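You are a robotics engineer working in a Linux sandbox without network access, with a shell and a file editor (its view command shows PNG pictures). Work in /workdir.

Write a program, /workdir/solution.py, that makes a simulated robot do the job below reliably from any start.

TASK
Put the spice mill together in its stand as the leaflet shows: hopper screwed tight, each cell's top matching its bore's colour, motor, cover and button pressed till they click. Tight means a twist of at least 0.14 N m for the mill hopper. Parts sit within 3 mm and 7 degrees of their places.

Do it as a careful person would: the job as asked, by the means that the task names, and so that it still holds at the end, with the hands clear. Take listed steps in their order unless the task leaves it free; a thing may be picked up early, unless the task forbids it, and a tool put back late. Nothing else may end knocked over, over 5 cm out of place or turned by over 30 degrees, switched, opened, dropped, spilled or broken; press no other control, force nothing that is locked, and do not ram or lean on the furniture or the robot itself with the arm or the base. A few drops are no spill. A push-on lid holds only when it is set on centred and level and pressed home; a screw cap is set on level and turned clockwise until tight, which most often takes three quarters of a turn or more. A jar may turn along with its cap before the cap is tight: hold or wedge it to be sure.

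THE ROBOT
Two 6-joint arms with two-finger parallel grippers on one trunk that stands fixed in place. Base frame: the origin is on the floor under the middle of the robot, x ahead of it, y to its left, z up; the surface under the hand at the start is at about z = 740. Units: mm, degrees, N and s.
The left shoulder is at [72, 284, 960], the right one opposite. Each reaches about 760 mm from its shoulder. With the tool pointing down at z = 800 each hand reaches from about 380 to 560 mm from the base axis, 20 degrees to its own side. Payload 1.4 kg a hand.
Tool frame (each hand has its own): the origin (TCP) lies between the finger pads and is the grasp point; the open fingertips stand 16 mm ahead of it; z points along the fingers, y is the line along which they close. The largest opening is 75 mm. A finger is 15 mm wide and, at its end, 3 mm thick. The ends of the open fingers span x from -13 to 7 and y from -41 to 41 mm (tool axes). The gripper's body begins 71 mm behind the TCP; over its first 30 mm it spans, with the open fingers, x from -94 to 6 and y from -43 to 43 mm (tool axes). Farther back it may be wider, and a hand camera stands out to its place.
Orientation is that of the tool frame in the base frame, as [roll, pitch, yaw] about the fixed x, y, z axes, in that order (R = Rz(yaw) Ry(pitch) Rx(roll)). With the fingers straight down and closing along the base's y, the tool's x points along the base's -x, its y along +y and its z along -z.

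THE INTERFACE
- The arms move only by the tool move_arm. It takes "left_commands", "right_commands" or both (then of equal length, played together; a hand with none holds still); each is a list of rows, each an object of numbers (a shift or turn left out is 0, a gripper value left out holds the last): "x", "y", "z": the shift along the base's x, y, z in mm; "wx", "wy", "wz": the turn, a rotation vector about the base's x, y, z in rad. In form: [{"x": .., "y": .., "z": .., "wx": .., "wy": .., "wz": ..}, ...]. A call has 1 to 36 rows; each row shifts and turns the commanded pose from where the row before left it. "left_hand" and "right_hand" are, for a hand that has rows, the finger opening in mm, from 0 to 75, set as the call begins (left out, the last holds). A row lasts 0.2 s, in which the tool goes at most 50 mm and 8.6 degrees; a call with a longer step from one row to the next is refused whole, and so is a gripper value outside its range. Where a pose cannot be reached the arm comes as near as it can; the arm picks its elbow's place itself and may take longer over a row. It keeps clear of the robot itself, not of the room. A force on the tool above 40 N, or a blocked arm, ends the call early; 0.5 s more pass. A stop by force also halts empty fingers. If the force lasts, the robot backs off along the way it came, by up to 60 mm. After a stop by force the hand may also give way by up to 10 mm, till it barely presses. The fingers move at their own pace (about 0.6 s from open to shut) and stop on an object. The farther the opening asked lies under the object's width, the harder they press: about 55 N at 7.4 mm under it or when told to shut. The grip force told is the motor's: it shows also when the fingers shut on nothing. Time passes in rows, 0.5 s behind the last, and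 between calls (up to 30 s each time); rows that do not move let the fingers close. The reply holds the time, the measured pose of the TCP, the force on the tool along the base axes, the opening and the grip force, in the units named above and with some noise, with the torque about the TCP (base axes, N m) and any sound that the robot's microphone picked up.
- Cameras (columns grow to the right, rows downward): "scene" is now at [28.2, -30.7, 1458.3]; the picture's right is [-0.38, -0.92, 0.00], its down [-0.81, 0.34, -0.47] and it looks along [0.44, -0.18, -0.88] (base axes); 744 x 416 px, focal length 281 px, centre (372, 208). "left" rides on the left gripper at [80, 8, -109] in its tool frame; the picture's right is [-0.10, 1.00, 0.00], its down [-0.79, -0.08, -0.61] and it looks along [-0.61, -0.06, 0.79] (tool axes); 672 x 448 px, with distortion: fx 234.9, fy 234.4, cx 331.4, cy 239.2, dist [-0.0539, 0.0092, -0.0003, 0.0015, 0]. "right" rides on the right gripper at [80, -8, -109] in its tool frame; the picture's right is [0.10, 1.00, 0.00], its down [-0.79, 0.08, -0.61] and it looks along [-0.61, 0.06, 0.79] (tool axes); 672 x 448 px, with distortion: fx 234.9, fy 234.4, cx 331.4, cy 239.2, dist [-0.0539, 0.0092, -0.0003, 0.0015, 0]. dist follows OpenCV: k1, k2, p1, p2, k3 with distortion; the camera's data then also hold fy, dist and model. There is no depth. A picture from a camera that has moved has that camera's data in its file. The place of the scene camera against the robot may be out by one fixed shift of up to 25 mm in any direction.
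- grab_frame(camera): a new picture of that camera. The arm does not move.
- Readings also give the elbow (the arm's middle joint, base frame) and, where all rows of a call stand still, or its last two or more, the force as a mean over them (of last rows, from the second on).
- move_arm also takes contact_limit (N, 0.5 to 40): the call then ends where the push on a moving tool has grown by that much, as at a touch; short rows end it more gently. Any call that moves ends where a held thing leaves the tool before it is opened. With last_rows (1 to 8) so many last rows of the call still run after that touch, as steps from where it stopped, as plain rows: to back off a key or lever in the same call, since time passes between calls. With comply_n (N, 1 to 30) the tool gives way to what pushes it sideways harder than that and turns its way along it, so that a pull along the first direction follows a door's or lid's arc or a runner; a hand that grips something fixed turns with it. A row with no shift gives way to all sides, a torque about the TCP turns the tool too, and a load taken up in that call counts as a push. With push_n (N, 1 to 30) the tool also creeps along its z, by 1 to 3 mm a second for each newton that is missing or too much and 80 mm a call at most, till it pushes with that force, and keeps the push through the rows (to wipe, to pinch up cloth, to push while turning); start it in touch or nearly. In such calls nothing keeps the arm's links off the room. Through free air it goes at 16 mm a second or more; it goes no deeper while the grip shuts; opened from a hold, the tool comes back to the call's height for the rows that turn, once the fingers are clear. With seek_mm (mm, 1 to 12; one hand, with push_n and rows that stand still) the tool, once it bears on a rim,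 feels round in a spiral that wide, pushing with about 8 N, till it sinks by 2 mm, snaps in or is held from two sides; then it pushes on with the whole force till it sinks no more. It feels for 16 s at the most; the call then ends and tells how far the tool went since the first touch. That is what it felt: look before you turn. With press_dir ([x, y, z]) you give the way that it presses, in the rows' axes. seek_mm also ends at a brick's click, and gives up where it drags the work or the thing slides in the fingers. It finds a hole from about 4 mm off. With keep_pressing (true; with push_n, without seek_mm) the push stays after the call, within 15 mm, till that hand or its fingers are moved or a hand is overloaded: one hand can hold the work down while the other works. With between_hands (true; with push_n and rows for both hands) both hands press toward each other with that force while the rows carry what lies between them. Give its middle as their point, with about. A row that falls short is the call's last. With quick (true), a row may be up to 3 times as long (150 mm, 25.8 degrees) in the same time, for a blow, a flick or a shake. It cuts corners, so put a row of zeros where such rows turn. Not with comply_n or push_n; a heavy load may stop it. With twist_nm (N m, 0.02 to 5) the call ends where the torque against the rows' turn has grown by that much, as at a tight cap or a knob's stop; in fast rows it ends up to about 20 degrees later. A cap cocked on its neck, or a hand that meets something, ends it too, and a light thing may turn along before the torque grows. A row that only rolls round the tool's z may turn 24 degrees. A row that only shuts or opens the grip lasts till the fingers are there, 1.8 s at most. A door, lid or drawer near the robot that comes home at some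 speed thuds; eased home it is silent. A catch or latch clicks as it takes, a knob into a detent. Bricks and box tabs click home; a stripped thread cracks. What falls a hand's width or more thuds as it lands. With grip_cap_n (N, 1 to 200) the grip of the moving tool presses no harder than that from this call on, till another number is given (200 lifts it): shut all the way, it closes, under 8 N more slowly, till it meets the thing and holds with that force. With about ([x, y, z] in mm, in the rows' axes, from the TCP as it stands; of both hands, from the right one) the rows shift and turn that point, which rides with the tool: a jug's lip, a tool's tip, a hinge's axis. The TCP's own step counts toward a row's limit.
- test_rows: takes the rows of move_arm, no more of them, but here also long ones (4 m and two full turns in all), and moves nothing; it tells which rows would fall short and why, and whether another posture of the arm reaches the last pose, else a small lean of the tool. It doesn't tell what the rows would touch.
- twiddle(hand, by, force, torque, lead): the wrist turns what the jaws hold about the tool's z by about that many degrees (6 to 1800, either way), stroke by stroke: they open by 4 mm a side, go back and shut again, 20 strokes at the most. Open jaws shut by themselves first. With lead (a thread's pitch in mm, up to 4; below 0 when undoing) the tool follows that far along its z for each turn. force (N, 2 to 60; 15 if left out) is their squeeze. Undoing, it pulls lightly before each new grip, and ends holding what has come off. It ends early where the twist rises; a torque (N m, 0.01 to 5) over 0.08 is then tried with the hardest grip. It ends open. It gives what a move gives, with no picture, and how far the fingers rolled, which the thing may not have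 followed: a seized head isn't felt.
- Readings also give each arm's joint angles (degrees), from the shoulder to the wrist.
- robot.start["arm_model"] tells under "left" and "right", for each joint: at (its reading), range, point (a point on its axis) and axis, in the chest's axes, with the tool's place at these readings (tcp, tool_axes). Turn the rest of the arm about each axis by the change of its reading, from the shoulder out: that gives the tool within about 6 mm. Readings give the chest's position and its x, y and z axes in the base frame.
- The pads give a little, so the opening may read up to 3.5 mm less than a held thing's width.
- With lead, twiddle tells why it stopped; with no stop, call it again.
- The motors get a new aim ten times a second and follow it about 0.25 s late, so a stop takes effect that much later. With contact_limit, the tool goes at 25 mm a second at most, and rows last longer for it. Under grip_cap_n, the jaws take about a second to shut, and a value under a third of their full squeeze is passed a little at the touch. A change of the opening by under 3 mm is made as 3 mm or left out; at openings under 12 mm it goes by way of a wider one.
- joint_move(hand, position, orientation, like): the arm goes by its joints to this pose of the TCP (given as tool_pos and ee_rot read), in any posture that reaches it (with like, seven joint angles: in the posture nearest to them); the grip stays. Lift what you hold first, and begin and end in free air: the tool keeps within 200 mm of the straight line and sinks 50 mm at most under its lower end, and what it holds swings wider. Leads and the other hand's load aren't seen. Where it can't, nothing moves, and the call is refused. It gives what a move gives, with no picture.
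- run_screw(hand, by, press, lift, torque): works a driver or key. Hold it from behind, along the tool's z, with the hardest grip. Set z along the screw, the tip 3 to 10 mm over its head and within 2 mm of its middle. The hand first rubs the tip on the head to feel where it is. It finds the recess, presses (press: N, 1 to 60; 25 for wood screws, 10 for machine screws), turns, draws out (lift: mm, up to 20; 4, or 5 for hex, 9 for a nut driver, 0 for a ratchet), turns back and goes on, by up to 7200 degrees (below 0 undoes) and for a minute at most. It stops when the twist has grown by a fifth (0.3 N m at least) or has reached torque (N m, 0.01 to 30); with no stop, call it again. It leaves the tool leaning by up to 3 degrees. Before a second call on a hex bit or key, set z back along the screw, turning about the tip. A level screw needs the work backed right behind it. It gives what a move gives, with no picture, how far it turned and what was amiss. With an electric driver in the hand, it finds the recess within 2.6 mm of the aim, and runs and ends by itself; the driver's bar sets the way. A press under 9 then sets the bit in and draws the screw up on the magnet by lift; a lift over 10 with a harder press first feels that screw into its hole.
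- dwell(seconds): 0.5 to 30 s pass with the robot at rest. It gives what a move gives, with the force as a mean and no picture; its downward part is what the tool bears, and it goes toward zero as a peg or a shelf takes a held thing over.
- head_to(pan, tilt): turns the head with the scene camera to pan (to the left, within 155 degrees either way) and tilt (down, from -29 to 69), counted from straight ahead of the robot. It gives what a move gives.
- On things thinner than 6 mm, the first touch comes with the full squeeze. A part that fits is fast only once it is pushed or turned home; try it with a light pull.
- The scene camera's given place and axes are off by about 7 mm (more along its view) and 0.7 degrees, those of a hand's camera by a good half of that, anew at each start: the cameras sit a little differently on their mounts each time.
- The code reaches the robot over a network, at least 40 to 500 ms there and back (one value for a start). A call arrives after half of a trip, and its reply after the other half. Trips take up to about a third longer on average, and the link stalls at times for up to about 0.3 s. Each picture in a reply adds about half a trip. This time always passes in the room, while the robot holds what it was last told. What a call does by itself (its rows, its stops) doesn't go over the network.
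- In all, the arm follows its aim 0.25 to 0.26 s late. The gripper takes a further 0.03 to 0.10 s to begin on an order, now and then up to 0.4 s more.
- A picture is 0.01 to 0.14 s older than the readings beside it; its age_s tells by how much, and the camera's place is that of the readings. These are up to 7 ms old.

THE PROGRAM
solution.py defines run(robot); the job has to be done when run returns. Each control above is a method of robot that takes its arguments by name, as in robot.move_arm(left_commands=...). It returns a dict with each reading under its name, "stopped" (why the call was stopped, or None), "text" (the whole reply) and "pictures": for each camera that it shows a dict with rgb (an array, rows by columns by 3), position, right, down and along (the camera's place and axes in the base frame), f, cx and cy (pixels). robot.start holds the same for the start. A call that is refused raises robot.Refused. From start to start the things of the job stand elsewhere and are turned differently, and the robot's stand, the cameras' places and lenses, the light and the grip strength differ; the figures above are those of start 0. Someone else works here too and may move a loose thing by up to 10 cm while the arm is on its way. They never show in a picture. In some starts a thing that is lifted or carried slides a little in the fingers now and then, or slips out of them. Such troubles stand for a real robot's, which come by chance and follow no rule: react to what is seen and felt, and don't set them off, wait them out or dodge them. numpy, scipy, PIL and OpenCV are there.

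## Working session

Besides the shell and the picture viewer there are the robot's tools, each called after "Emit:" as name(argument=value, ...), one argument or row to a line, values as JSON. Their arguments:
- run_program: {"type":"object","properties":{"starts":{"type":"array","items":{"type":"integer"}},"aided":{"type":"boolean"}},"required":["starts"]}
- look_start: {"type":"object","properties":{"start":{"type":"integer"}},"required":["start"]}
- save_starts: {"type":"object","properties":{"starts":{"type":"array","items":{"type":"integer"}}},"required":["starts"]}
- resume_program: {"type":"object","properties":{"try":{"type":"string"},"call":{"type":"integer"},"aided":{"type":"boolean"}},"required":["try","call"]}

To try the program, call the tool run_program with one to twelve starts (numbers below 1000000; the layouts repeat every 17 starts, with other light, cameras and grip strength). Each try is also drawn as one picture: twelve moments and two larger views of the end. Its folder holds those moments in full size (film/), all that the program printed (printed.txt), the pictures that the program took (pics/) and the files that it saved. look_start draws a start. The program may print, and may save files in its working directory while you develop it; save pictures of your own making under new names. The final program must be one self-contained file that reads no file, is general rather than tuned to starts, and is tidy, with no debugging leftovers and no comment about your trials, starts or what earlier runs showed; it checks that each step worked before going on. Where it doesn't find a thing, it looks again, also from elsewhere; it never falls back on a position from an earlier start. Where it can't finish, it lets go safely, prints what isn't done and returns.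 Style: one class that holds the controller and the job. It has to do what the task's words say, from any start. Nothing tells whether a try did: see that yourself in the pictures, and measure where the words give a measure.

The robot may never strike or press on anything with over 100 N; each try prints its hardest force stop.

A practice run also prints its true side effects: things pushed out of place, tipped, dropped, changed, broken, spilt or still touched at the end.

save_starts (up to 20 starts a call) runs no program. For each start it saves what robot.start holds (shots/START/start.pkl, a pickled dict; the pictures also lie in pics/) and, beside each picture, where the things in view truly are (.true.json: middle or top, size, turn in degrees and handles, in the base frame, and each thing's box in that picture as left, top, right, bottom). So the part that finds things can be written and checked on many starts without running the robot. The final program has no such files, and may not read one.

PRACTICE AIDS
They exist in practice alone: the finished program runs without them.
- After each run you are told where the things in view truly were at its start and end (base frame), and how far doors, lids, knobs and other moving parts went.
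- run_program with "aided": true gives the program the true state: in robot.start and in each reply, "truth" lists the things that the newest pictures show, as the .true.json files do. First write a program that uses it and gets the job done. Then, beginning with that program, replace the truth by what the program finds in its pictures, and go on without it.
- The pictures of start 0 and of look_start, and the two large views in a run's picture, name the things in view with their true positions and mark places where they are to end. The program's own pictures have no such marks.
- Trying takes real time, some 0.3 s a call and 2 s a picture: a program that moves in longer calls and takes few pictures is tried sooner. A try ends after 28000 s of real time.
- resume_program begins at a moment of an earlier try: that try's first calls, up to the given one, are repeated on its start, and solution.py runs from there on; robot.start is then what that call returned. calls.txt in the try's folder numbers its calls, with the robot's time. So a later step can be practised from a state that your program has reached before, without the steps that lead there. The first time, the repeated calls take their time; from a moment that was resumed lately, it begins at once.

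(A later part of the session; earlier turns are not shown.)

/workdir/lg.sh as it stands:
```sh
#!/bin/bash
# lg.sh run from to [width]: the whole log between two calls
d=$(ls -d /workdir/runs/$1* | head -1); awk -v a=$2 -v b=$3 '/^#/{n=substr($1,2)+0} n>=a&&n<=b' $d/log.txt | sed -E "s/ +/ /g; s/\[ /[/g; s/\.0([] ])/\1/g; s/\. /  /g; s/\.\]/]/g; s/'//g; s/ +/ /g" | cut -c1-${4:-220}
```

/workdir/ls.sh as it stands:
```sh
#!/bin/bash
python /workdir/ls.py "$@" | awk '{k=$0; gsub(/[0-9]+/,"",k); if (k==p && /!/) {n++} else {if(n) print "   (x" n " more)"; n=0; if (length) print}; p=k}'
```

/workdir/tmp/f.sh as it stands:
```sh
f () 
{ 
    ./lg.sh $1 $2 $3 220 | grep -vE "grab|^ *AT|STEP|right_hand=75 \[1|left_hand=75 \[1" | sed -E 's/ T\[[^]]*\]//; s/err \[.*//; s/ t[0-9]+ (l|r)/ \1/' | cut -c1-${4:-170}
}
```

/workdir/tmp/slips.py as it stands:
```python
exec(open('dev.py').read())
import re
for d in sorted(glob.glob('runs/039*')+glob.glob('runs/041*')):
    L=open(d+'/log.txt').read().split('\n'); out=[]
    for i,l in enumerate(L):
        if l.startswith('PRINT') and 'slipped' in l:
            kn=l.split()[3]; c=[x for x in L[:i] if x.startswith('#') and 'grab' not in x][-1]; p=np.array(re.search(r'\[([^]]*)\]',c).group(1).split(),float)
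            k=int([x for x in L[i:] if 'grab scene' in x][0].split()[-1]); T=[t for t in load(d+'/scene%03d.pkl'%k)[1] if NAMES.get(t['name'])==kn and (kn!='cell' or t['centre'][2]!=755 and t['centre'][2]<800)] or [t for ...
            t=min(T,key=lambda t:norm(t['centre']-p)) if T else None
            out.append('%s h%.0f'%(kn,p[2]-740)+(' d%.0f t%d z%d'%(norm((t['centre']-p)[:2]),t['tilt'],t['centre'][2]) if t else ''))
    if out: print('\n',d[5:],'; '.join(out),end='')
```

View /workdir/tmp/b2.png

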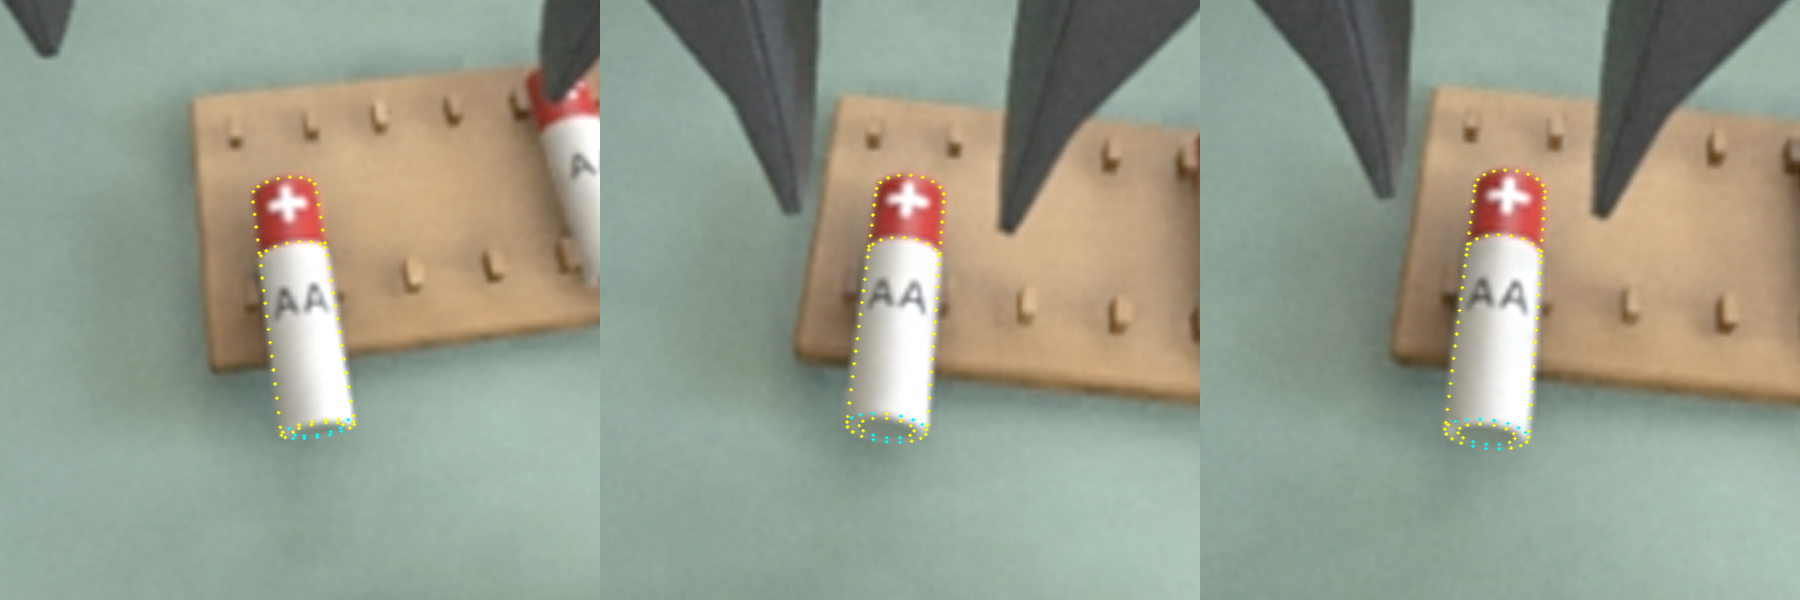

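```bash
cd /workdir; python tmp/slips.py 2>&1 | tail -40 | cut -c1-200; ./ls.sh 041_start2 | sed -E 's/ proud / p/g; s/ t0//g'|cut -c1-200; grep -E "plan|^STEP|^END" runs/041_start2/log.txt | cut -c1-80 | tr '\n' ';' | sed 's/  */ /g'
```

```text
 039_start0 cell h83 d113 t90 z747
 039_start10 stand h85 d56 t0 z751; stand h86 d28 t0 z751; cell h64 d27 t90 z747
 039_start8 cell h100 d16 t90 z747
 039_start9 stand h87 d39 t0 z751; cell h69 d20 t90 z747; cell h153 d75 t90 z747; cell h70 d14 t90 z747
 041_start11 stand h74 d34 t0 z751; foot h87 d133 t180 z762; foot h75 d33 t180 z762
 041_start16 motor h143 d162 t94 z764; motor h64 d48 t94 z764; cell h78 d65 t90 z747; button h218 d16 t0 z747; button h257 d218 t90 z752
 041_start3 stand h118 d62 t5 z755; foot h110 d121 t90 z766
 041_start7 stand h48 d26 t0 z751; cell h59 d8 t90 z747; cell h68 d11 t90 z747; cell h60 d10 t90 z747
== 041_start2
stand_0: L38
foot_27: L20 c2 sink-0 p-0.1/0.69 z770
cone_56: L20 c1 sink-0 p0.4/0.75 z793
hopper_81: L20 c2 sink+1 p4.2/0.56 z809 p0.9/0.49 z804
motor_151: R20 R30 c1 sink-1 p1.8/0.70spin+1 z847
cell0_187: R0 R-30 c2 sink+4 p0.6/0.72ok z870
cell1_240: R0 R-30 c2 sink-1 p0.0/0.62ok z870
cell2_285: R0 R-30 c4 sink-1 pNone/0.67ok z866 t180 p0.2/0.76ok z866 t180
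cell3_342: R0 R-30 R-20 c3 sink+1 p1.5/0.73ok z866 t180
cover_389: L20 L-30 L-20 c5 sink+1 p1.5/0.73 z870
button_471: L20 c5 sink-0 p2.4/0.70 z911
END real 1355 cpu 131
STEP stand_0 real 2 cpu 1; plan stand left pitch 38 yaw -50 0.2s; plan stand left pitch 38 yaw -50 0.1s;STEP foot_27 real 141 cpu 22; plan foot left pitch 20 yaw -40 0.7s; plan foot left pitch 20 yaw -50 0.9s;STEP cone_56 real 200 cpu 28; plan cone left pitch 20 yaw -30 0.7s; plan cone left pitch 20 yaw -20 1.0s;STEP hopper_81 real 256 cpu 33; plan hopper left pitch 20 yaw 20 0.8s; plan hopper left pitch 20 yaw -10 1.1s;STEP motor_151 real 420 cpu 40; plan motor right pitch 20 yaw 20 0.1s; plan motor right pitch 30 yaw 10 0.3s;STEP cell0_187 real 524 cpu 52; plan cell0 right pitch 0 yaw -2 0.0s; plan cell0 right pitch 0 yaw 4 0.0s; plan cell0 right pitch -30 yaw 2 0.1s; plan cell0 right pitch -30 yaw 1 0.1s;STEP cell1_240 real 638 cpu 63; plan cell1 right pitch 0 yaw 6 0.0s; plan cell1 right pitch 0 yaw 4 0.0s; plan cell1 right pitch -30 yaw -20 0.0s; plan cell1 right pitch -30 yaw -20 0.0s;STEP cell2_285 real 746 cpu 76; plan cell2 right pitch 0 yaw 9 0.0s; plan cell2 right pitch 0 yaw 4 0.0s; plan cell2 right pitch -30 yaw -98 0.0s; plan cell2 right pitch -30 yaw -99 0.0s;STEP cell3_342 real 878 cpu 89; plan cell3 right pitch 0 yaw 7 0.0s; plan cell3 right pitch 0 yaw 3 0.0s; plan cell3 right pitch -30 yaw 101 0.1s; plan cell3 right pitch -20 yaw 101 0.0s;STEP cover_389 real 997 cpu 102; plan cover left pitch 20 yaw -13 0.1s; plan cover left pitch 20 yaw -12 0.0s; plan cover left pitch -30 yaw -94 0.1s; plan cover left pitch -20 yaw -95 0.2s;STEP button_471 real 1203 cpu 120; plan button left pitch 20 yaw -50 0.9s; plan button left pitch 20 yaw -60 0.8s;END real 1355 cpu 131;
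```

```bash
cd /workdir; source tmp/f.sh; f 041_start4 478 505 200; echo; f 041_start16 400 415 200; grep -h "^END" runs/041*/log.txt
```

```text
#478 left=6 left_hand=50 [480.6 303.2 790.3] [-177.8 16.6 179.7] F[-1.08 -0.13 0.44] g50.2/0.0
 locate left [button] m 0.92 moved [-0.1 -0.4 0 ] axis [0.1 0 57.3] truth [488 301 747] t0 y110 est-truth [1.2 3.9 -0.1] 
#480 left=3 [484.1 303.1 776.2] [-177.5 17.2 179.1] F[0 -0.2 0.7] g50.2/0.0
#481 left=6 contact_limit=12 [488 302.2 753.3] [-177.5 16.6 179.1] F[-2.5 0 4.6] g50.2/0.2
#482 left=1 left_hand=0 [488.7 304.4 753.2] [-177.8 16.5 179.1] F[-2.05 0.05 4.2] g22.8/56.6
#483 left=3 [489.6 303.5 763.7] [-177.8 16.5 179] F[0.6 -1 -0.9] g22.8/55.8
#484 left=7 [482.5 303.8 809.6] [-177.7 16.6 179.2] F[0.85 -0.18 -0.3] g22.8/56.1
 load button m 0.85 (0.85 0.85) change [0.9 -0.3 -0.5 0 -0.2 -0 ] axis [-0.2 -0.2 57.3] truth [482 302 802] t0 y111 est-truth [0 3.6 1.4]
#486 left=16 [322.7 -42.6 949.2] [-175.6 19.9 99.2] F[0.01 -0.39 -0.32] g22.8/56.6
 locate left [cover] m 0.77 moved [0 0.6 0.2] axis [-0.1 -0.2 57.3] truth [318 -50 869] t0 y-130 est-truth [3.5 3 -0.7] 
 load button m 0.91 (0.91 0.91) change [0.1 0 -0.1 0 -0 -0 ] axis [0.1 0.3 57.3] truth [318 -50 939] t1 y30 est-truth [3.5 2.9 -0.9]
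#488 left=5 [320.8 -45 933.3] [-175.6 19.4 98.7] F[-0.6 1.1 -0.3] g22.8/56.0
#489 left=1 [322.7 -44.5 932.5] [-175.9 19.5 98.8] F[-1 0 0.1] g22.8/56.5
#490 left=1 [324.2 -43.1 932.7] [-175.9 19.5 99.1] F[0.3 -1.3 0.7] g22.8/55.8
#491 left=1 [322.8 -42.9 932.3] [-175.8 19.4 99.1] F[-0.2 0.3 -0.3] g22.8/55.7
#492 right=7 contact_limit=10 [127.3 -549 1034.9] [177.9 1 104.2] F[-0.3 0.9 0.2] g74.6/0.1
PRINT Trouble: no free way for the right arm.
#493 left=7 [323.3 -43.1 954.1] [-176.4 21.2 79.5] F[-1.66 1.47 -0.52] g22.8/55.8
 locate left [cover] m 0.73 moved [-0 0.2 -0.1] axis [-0 -0.2 57.3] truth [318 -50 869] t0 y-130 est-truth [3.5 3.2 -0.7] 
 load button m 0.92 (0.92 0.92) change [0 0 -0.1 0.1 -0 -0 ] axis [-0.3 0.2 57.3] truth [319 -51 944] t1 y10 est-truth [3.1 3.8 -0.7]
#495 left=6 [323 -41 932.6] [-175.8 20.6 79.6] F[0.7 -1.6 0] g22.8/55.7
#496 left=1 [323.1 -43.4 933.7] [-176 20.9 79.3] F[0.1 0.7 -0.9] g22.8/56.1
#497 right=7 contact_limit=10 [127.2 -549.3 1035.5] [177.9 1.1 104.3] F[0.4 -1.3 0.7] g74.6/0.0
PRINT Trouble: no free way for the right arm.
#498 left=20 [320 -42.2 951.7] [-179.5 15.2 177.6] F[0.37 -0.38 -0.02] g22.8/55.8
 locate left [cover] m 0.74 moved [1 0.1 -0 ] axis [-0 -0.4 57.3] truth [318 -50 869] t0 y-130 est-truth [4.5 3.2 -0.8] 
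 load button m 0.67 (0.67 0.73) change [0.3 0.1 -0.7 -0 0.1 0 ] axis [-0.2 0.6 57.3] truth [317 -51 942] t0 y109 est-truth [1.8 3.6 0.5]
#500 left=6 [323.2 -42.1 931.1] [179.3 15.1 177.6] F[0.8 0.1 -0.2] g22.8/56.1
#501 right=27 right_hand=75 [326 -167.9 919.2] [179.5 52.6 -91.1] F[0.5 -0.63 0.16] g74.6/0.0
 locate right [cover] m 0.72 moved [-0.7 0.1 -0 ] axis [-0 -0.4 57.3] truth [318 -50 869] t0 y-130 est-truth [3.8 3.4 -0.8] 
 locate left [cover] m 0.76 moved [0.6 0.2 0 ] axis [0.1 -0.4 57.3] truth [318 -50 869] t0 y-130 est-truth [4.4 3.6 -0.8] 
 COMPARE button miss [-0.8 -0.4 5.1] tilt [0.4 -0 -0 ] load change [-0.3 -0.3 -0.2] m [71 0 75 71] rel
#504 left=1 [324.5 -41.2 928] [179.4 15.1 177.9] F[0.5 -1.7 0.5] g22.8/55.5
#505 left=1 [324.6 -41.5 928.8] [179.6 15.2 177.6] F[0.5 -1.7 0.2] g22.8/56.6

 locate right [cell2] m 0.92 moved [-0 -0.2 0 ] axis [-3.8 57.2 -0 ] truth [281 -148 747] t90 y5 est-truth [-0.2 -0.8 -0 ] 
#401 right=3 [288.3 -176.2 780.6] [-175.5 -31.6 90.6] F[0.6 0.8 0.8] g30.1/0.1
#402 right=6 contact_limit=12 [285.7 -170.7 760.4] [-175.3 -31.8 90.5] F[0.4 -5.5 6.9] g30.1/0.4
#403 right=1 [285.7 -170.3 760.5] [-175.4 -31.6 90.2] F[0.4 -5.6 6.2] g30.1/0.1
#404 right=1 [286.1 -170.3 760.4] [-175.3 -31.5 90.1] F[-1.2 -3.2 3.5] g30.4/0.6
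#405 right=1 right_hand=0 [286.5 -169.9 760.5] [-175.5 -31.4 90.4] F[-0.77 -1.04 1.73] g12.9/51.2
#406 right=3 [289.3 -169.6 774.9] [-176.1 -31.4 90.6] F[0.6 0.6 -0.9] g12.9/51.3
#407 right=7 [290.2 -180.4 818.5] [-175.8 -31.3 90.2] F[0.13 -0.06 -0.66] g0.0/36.6 stopped in row 7 (right hand): the held thing left the tool
PRINT Trouble: the cell slipped out of the fingers.
 DETECT 0s scene lost [cell2] button [668 -2] [1 -1.8 -0 ]; cell3 [410 -139] [-2.4 -2.1 -0 ]; cover [660 154] [2.2 1.5 0.5]
 DETECT 13s scene lost [] cell2 [221 -170] [-4.8 -2.3 -0 ]
 plan cell2 right pitch 0 yaw 78 0.0s
PRINT Trouble: no room for the right arm.
 DETECT 0s scene lost [] button [668 -2] [1 -1.7 -0 ]; cell3 [410 -139] [-2.1 -2.2 -0 ]; cover [660 153] [2.3 1.5 0.5]; cell2 [221 -171] [-5 -2.7 -0 ]
 plan cell2 right pitch -20 yaw 78 0.0s
#411 right=26 right_hand=75 [219.1 -179.5 828.8] [177.6 -21.5 -102.6] F[-0.2 0.04 0.54] g75.0/0.0
 locate right [cell2] m 0.91 moved [0.9 -2 0.1] axis [12.3 55.9 2.5] truth [226 -168 747] t90 y169 est-truth [-4.1 -4.7 0.1] 
 plan cell2 right pitch -10 yaw 78 0.0s
#413 right=7 right_hand=30 [219 -192.3 805.9] [178.1 -14.6 -103.3] F[-0.4 0 -1.2] g30.4/0.1
 locate right [cell2] m 0.85 moved [0.4 0.5 -0.2] axis [12.4 55.9 2.5] truth [226 -168 747] t90 y169 est-truth [-3.7 -4.2 -0 ] 
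#415 right=4 [220.7 -193.2 779.5] [177.4 -11.5 -103.5] F[-0.1 -0.8 0.7] g30.4/0.0
END real 1857 cpu 167
END real 1270 cpu 130
END real 1278 cpu 133
END real 1290 cpu 139
END real 1361 cpu 130
END real 2294 cpu 648
END real 1355 cpu 131
END real 961 cpu 380
END real 1287 cpu 147
END real 1479 cpu 190
```

```bash
cd /workdir; source tmp/f.sh; f 042_start15 867 892 200; echo; f 042_start2 1310 1335 200; echo; f 042_start13 456 500 200
```

```text
#867 left=9 [404.1 223.3 856.2] [178 -11.5 -137.4] F[1.9 -0.8 0.2] g12.4/56.7
DROP cell0 [404 218 852]
#868 left=3 left_hand=75 [407 240.6 861.2] [178.3 -11.6 -137.5] F[-0.33 -0.06 -0.13] g74.5/0 heard: thud
 DETECT 0s scene lost [hopper, motor, cell0] cell1 [481 -73] [2.2 -5.6 0 ]; cell2 [481 -40] [1.4 -6.7 0 ]; cell3 [482 -4] [1.8 -6.5 0 ]; button [655 144] [0 -2.9 5 ]
 DETECT 12s scene lost [hopper, motor] cell0 [343 160] [1.1 -3.5 -0 ]
#871 left=29 left_hand=75 [357.3 216.9 818.6] [-177 20.5 81.4] F[-0.56 0.1 0.17] g74.5/0.0
 locate left [cell0] m 0.86 moved [1.6 0.1 -0.4] axis [41.6 39.4 -0.5] truth [342 164 747] t90 y-45 est-truth [2.6 -3.4 -0.4] 
 plan cell0 left pitch -30 yaw 43 0.0s
#873 left=26 left_hand=75 [372.6 185 826] [175.1 -28.6 -134] F[-0.53 -0.02 0.48] g74.5/0.0
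 locate left [cell0] m 0.81 moved [-0.4 -0.8 0 ] axis [41.8 39.2 -0.5] truth [342 164 747] t90 y-45 est-truth [2.3 -4.2 -0.3] 
 plan cell0 left pitch -30 yaw 43 0.0s
#875 left=5 left_hand=30 [364.6 177.6 800.7] [173.8 -28.7 -133] F[-0.11 0 0.36] g30.1/0.1
 locate left [cell0] m 0.85 moved [-0.8 0.2 -0 ] axis [42 39 -0.5] truth [342 164 747] t90 y-45 est-truth [1.5 -4 -0.4] 
#877 left=3 [359.8 176.1 778.5] [174 -28.4 -133.3] F[1.2 -0.7 -0.3] g30.1/0.1
#878 left=5 contact_limit=12 [356.6 172.8 762.5] [174.1 -28.2 -133.4] F[-0.5 0 1] g30.1/0.0
#879 left=1 [357 171.6 761.4] [173.8 -28.3 -133.4] F[-1.5 -0.1 1.1] g30.1/0.0
#880 left=1 left_hand=0 [356.3 171.5 760.7] [173.8 -28.4 -133.1] F[-0.13 0.03 0.21] g12.8/55.7
#881 left=3 [356.7 171.4 772.2] [173.8 -28.4 -133.1] F[0 0.3 -2] g12.8/56.0
#882 left=6 [365.2 178 817.2] [174 -28.7 -133] F[0.41 -0.02 -0.94] g12.8/56.3
 load cell0 m 0.90 (0.90 0.90) change [-0.7 -0.3 -0.4 0.1 0 -0.3] axis [41.6 39.4 -0.8] truth [353 165 803] t91 y-44 est-truth [-0.1 1.5 0.3]
#884 left=21 [305 -23.3 962] [176.3 54.1 137.3] F[0.54 -0.54 -0.52] g12.8/55.9
 load cell0 m 0.66 (0.66 0.67) change [-1.3 -0.5 1.8 0.1 -0.1 -0.1] axis [0.8 -0.2 57.3] truth [313 -25 935] t9 y-130 est-truth [6.5 -1.6 -1.4]
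RESULT cell0 BAD 0 9
#886 left=18 [370.9 223.6 805] [174.6 -25.7 -125.8] F[-0.7 -0.2 -0.1] g12.8/55.9
#887 left=4 [368.4 224.9 774.2] [173.8 -27.1 -124.5] F[-0.4 0.7 0.5] g12.8/55.9
#888 left=13 contact_limit=4 [368 223.2 760] [173.8 -27.7 -124.3] F[0 -0.1 0.4] g12.8/56 stopped in row 13 (left hand): CONTACT
#889 left=1 left_hand=22 [368 223.1 760.1] [173.8 -27.7 -124.3] F[0.07 0.11 0.2] g21.8/0.0
#890 left=4 [372 226.6 776.4] [173.8 -27.8 -124.1] F[-0.4 0.2 -0.4] g21.8/0.0
#891 left=7 left_hand=75 [380.6 236.4 824.5] [173.7 -27.6 -124] F[0.62 -0.06 -0.5] g74.5/0.0

#1310 right=3 [535.5 -246.2 793] [-175.6 27.5 166.7] F[0.6 -0.5 1.3] g72.1/0.0
#1311 right=6 contact_limit=12 [541.4 -251 772.6] [-175.6 28.2 166.8] F[-0.6 0 0.8] g72.1/0.1
#1312 right=1 right_hand=0 [542 -250.6 772.2] [-175.5 28.3 166.9] F[-0.49 0.2 0.32] g43.5/54.2
#1313 right=3 [541.3 -251.7 784.8] [-175.3 28.1 166.9] F[1 -0.2 -1.3] g43.5/53.5
#1314 right=7 [532.9 -241.8 827.4] [-175.6 28.3 167.4] F[0.99 0.06 -1.27] g43.5/54.0
 load motor m 0.65 (0.65 0.66) change [0.7 0.3 0.1 -0 -0.4 -1.1] axis [55.1 -15.5 -2.8] truth [528 -243 819] t94 y62 est-truth [-15.3 -20.2 -1.2]
#1316 right=12 [336.3 -393.7 816.2] [178 29.1 122] F[1 -0.5 -1.6] g43.5/54.0
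#1317 right=4 [339.1 -392.6 784.6] [176.9 29.3 121.5] F[-0.4 1 -0.1] g43.5/54.6
#1318 right=13 contact_limit=4 [341 -393.6 772.8] [177 29.3 121.5] F[-0.5 0.6 -1.4] g43.5/54 stopped in row 11 (right hand): CONTACT
#1319 right=1 right_hand=62.4 [341 -393.8 772.5] [176.8 29.5 121.4] F[0.35 0.07 -0.02] g62.6/0.0
#1320 right=4 [339.6 -388.4 791] [176.4 29.6 121.5] F[-0.1 0.1 -0.7] g62.6/0.1
#1321 right=7 right_hand=75 [330.2 -375.3 838.5] [176.3 29.4 121.3] F[-0.11 -0.26 -0.6] g74.5/0.0
 plan motor right pitch -20 yaw -57 0.0s
#1322 right=13 right_hand=75 [352.3 -411.5 843.1] [177.5 -22.7 123.4] F[-1.1 0.79 0.14] g74.5/0.1
 locate right [motor] m 0.76 moved [-0.6 -1.3 -0.2] axis [30.8 -48.3 -2.8] truth [339 -388 764] t94 y12 est-truth [-17.2 -23.1 -0.6] 
 plan motor right pitch -20 yaw -57 0.1s
#1324 right=6 right_hand=72 [346.2 -407.9 811] [177.1 -22.1 123.6] F[-0.13 0.07 0.45] g74.5/0.1
 locate right [motor] m 0.72 moved [0 0.8 0.1] axis [30.7 -48.3 -2.6] truth [339 -388 764] t94 y12 est-truth [-17.2 -22.3 -0.5] 
#1326 right=3 [346 -404.5 791.4] [176.3 -21.2 124.2] F[0.6 -0.4 -1.1] g74.5/0.0
#1327 right=6 contact_limit=12 [344.1 -401.3 770.7] [176.5 -21.1 123.7] F[0.3 0.1 0.7] g74.5/0.0
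#1328 right=1 right_hand=0 [344.3 -400.8 770.4] [176.6 -21.2 123.5] F[-0.32 -0.08 1.06] g43.5/53.6
#1329 right=3 [346.5 -401.8 781.9] [176.4 -20.8 123.5] F[0.6 -0.2 -1.8] g43.5/53.8
#1330 right=7 [350.8 -407 825.5] [176.5 -20.9 123.2] F[0.26 -0.31 -1.6] g43.5/54.1
 load motor m 0.76 (0.76 0.76) change [1.4 0.4 1.1 0.8 -0.1 0.2] axis [30.4 -48.5 -2.2] truth [345 -393 818] t94 y12 est-truth [-17.1 -21.8 -0.1]
#1332 right=31 [327.6 -35.7 908.5] [176.5 74.4 -105] F[0.74 0.36 -0.98] g43.5/54.0
 load motor m 0.74 (0.74 0.74) change [-0 -0 0 0.4 -0 0.2] axis [1.1 0.9 57.3] truth [333 -30 888] t1 y-115 est-truth [-12.5 -18.7 2.5]
RESULT motor BAD 2 1
#1334 right=22 [325.1 -361 816.1] [175.7 -17.6 123.2] F[-2.1 -0.1 0] g43.5/53.6
#1335 right=4 [321.5 -361.4 782.6] [177 -19.2 121.6] F[0.6 -0.1 -0.6] g43.5/53.4

#456 left=9 [347.2 145.2 841.4] [150.1 26.5 98.5] F[1 -0.1 -0.8] g10.9/51.5
DROP cone [350 142 842]
#457 left=3 left_hand=75 [350.8 138.5 846.6] [149.1 26.9 97.8] F[-0.34 0.31 0.13] g75.1/0.0
 DETECT 8s scene lost [foot] cone [439 146] [0.5 -7.4 -0.5]
#460 left=23 left_hand=75 [378.5 143.9 812.5] [-178.8 20.9 -169.4] F[-0.16 -0.02 0.76] g75.1/0.1
 locate left [cone] m 0.63 moved [2.1 -0.3 -0.1] axis [56.5 3.1 -9.2] truth [439 153 751] t99 y-82 est-truth [2.6 -7.6 -0.6] 
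 plan cone left pitch 0 yaw 3 0.0s
#462 left=12 left_hand=75 [459.5 150.3 822.2] [-179.5 1.6 -176.4] F[-1.88 0.36 0.1] g75.1/0.0
 locate left [cone] m 0.65 moved [-0.9 1.7 -0.1] axis [56.4 3.3 -9.4] truth [439 153 751] t99 y-82 est-truth [1.8 -6 -0.7] 
 plan cone left pitch 10 yaw 3 0.0s
#464 left=8 left_hand=40 [450.7 153.9 795.9] [-179.3 9.3 -177] F[1.16 -0.35 -0.31] g40.1/0.1
 locate left [cone] m 0.63 moved [-0 -1.3 0 ] axis [56.4 3 -9.3] truth [439 153 751] t99 y-82 est-truth [1.7 -7.3 -0.6] 
#466 left=3 [453.7 150.9 779.7] [-179 10.4 -177.2] F[-0.6 0.6 0.1] g40.1/0.1
#467 left=6 contact_limit=12 [457.7 151.3 757] [-179.6 10.4 -177.2] F[-1.8 0.9 1.1] g40.1/0.2
#468 left=1 [457.6 151.6 757.1] [-179.6 10.5 -177.2] F[1.9 -0.6 3.2] g40.1/0.1
#469 left=1 [457.2 150.9 757] [-179.5 10.7 -177.4] F[1.4 -0.3 6.1] g40.1/0.2
#470 left=1 left_hand=0 [456.5 151.9 757.1] [-179.6 10.5 -177.3] F[-0.55 0.4 2.12] g10.9/52.0
#471 left=3 [455.6 151.6 768.9] [-179.7 10.3 -177.4] F[0.6 0.3 -0.5] g10.9/50.9
#472 left=6 [451.1 151 813.4] [-179.8 10.2 -177.7] F[0.01 0.17 -0.78] g10.9/50.9
 load cone m 0.48 (0.48 0.48) change [1 -0.3 -0.2 -0 -0.3 -0.1] axis [56.5 2.8 -9.4] truth [433 153 806] t99 y-82 est-truth [1.6 -7.9 0.9]
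#474 left=7 [470.4 124.7 805.5] [-179.8 19.8 139.6] F[0.8 -0.9 -1.2] g10.9/51.0
#475 left=4 [472.8 123 776.2] [179.9 20.3 139.3] F[-0.9 0.7 -0.3] g10.9/51.2
#476 left=14 contact_limit=4 [473 123.1 765.1] [179.9 20.2 139.3] F[-0.2 0.5 0.7] g10.9/50.8 stopped in row 10 (left hand): CONTACT
#477 left=1 left_hand=30 [473 123.2 764.6] [179.8 20.3 139] F[0.69 -0.28 0.21] g29.9/0.0
#478 left=4 [470.5 125 781.9] [179.8 20.4 139.1] F[0.9 -0.8 0.1] g29.9/0.1
#479 left=7 left_hand=75 [464 130.7 831.4] [179.6 20.5 139] F[-0.06 0.04 -0.54] g74.5/0.1
 plan cone left pitch 0 yaw -40 0.0s
#480 left=10 left_hand=75 [474.9 121.2 829] [-179.2 1 138.9] F[-1.56 0.96 0.06] g74.5/0.2
 locate left [cone] m 0.64 moved [2.5 -1.1 -0 ] axis [43.1 -36.7 -8.9] truth [463 135 751] t99 y-125 est-truth [0.2 -7 -0.5] 
 plan cone left pitch 10 yaw -40 0.0s
#482 left=9 left_hand=40 [471.4 124.3 793.7] [-179.9 9.6 139.6] F[1.52 -0.59 -0.39] g39.4/0.0
 locate left [cone] m 0.61 moved [0.9 0.3 0.1] axis [43.3 -36.5 -8.8] truth [463 135 751] t99 y-125 est-truth [1 -6.7 -0.4] 
#484 left=3 [478.4 122.7 781.3] [179.8 10.6 139.3] F[0.3 0.5 0.6] g39.4/0.0
#485 left=6 contact_limit=12 [478.9 121.7 757.2] [179.8 10.6 139.3] F[-1.2 0.8 2.6] g39.4/0.0
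#486 left=1 left_hand=0 [479.5 121.8 756.9] [180 10.5 139.4] F[-1.35 0.42 1.38] g10.9/51.2
#487 left=3 [478.8 121.8 768.5] [180 10.2 139.3] F[0.6 -0.5 -1.5] g10.9/50.9
#488 left=6 [474.7 124.4 813.6] [-179.9 10.2 139.4] F[-0.06 -0.04 -0.76] g10.9/50.6
 load cone m 0.33 (0.33 0.33) change [0 0 0 0 0 0] axis [43.2 -36.5 -9.1] truth [458 139 807] t99 y-125 est-truth [2.1 -7.5 0.5]
#490 left=6 [475.5 132.2 804.7] [180 18.9 172.7] F[0.8 -0.9 -0.4] g10.9/51.2
#491 left=4 [477 132.5 775.6] [-180 19.6 173.4] F[-0.3 0 -0.4] g10.9/50.9
#492 left=14 contact_limit=4 [476.9 132.1 765.2] [-179.9 19.4 173.5] F[-1 0.1 -0.7] g10.9/50.9 stopped in row 10 (left hand): CONTACT
#493 left=1 left_hand=30 [477.5 132.5 765.4] [-179.8 19.5 173.8] F[-0.86 0.28 0.14] g29.9/0.0
#494 left=4 [474.1 133.5 781.6] [-179.9 19.3 173.7] F[0.6 0.4 -2] g29.9/0.2
#495 left=7 left_hand=75 [466.4 134.8 832.2] [-179.9 19.6 173.8] F[0 0.25 -0.53] g75.1/0.1
 plan cone left pitch 10 yaw -6 0.0s
#496 left=6 left_hand=75 [472.2 131.8 829.3] [179.9 10.4 173.9] F[-1.28 0.57 0.28] g75.1/0.1
 locate left [cone] m 0.64 moved [3.4 4.4 -0 ] axis [55.6 -10.5 -8.9] truth [463 141 751] t99 y-85 est-truth [0.7 -7.1 -0.5] 
 plan cone left pitch 0 yaw -11 0.0s
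#498 left=9 left_hand=40 [483.8 136.9 794.6] [-179.5 0 168.4] F[-2.05 0.7 0] g40.1/0.1
 locate left [cone] m 0.63 moved [-1.3 0.3 0 ] axis [55.5 -10.8 -9 ] truth [463 141 751] t99 y-85 est-truth [-0.6 -6.8 -0.5] 
#500 left=3 [480 138 778.1] [-179.4 -0.9 168.2] F[-0.1 0 -0.2] g40.1/0.1
```

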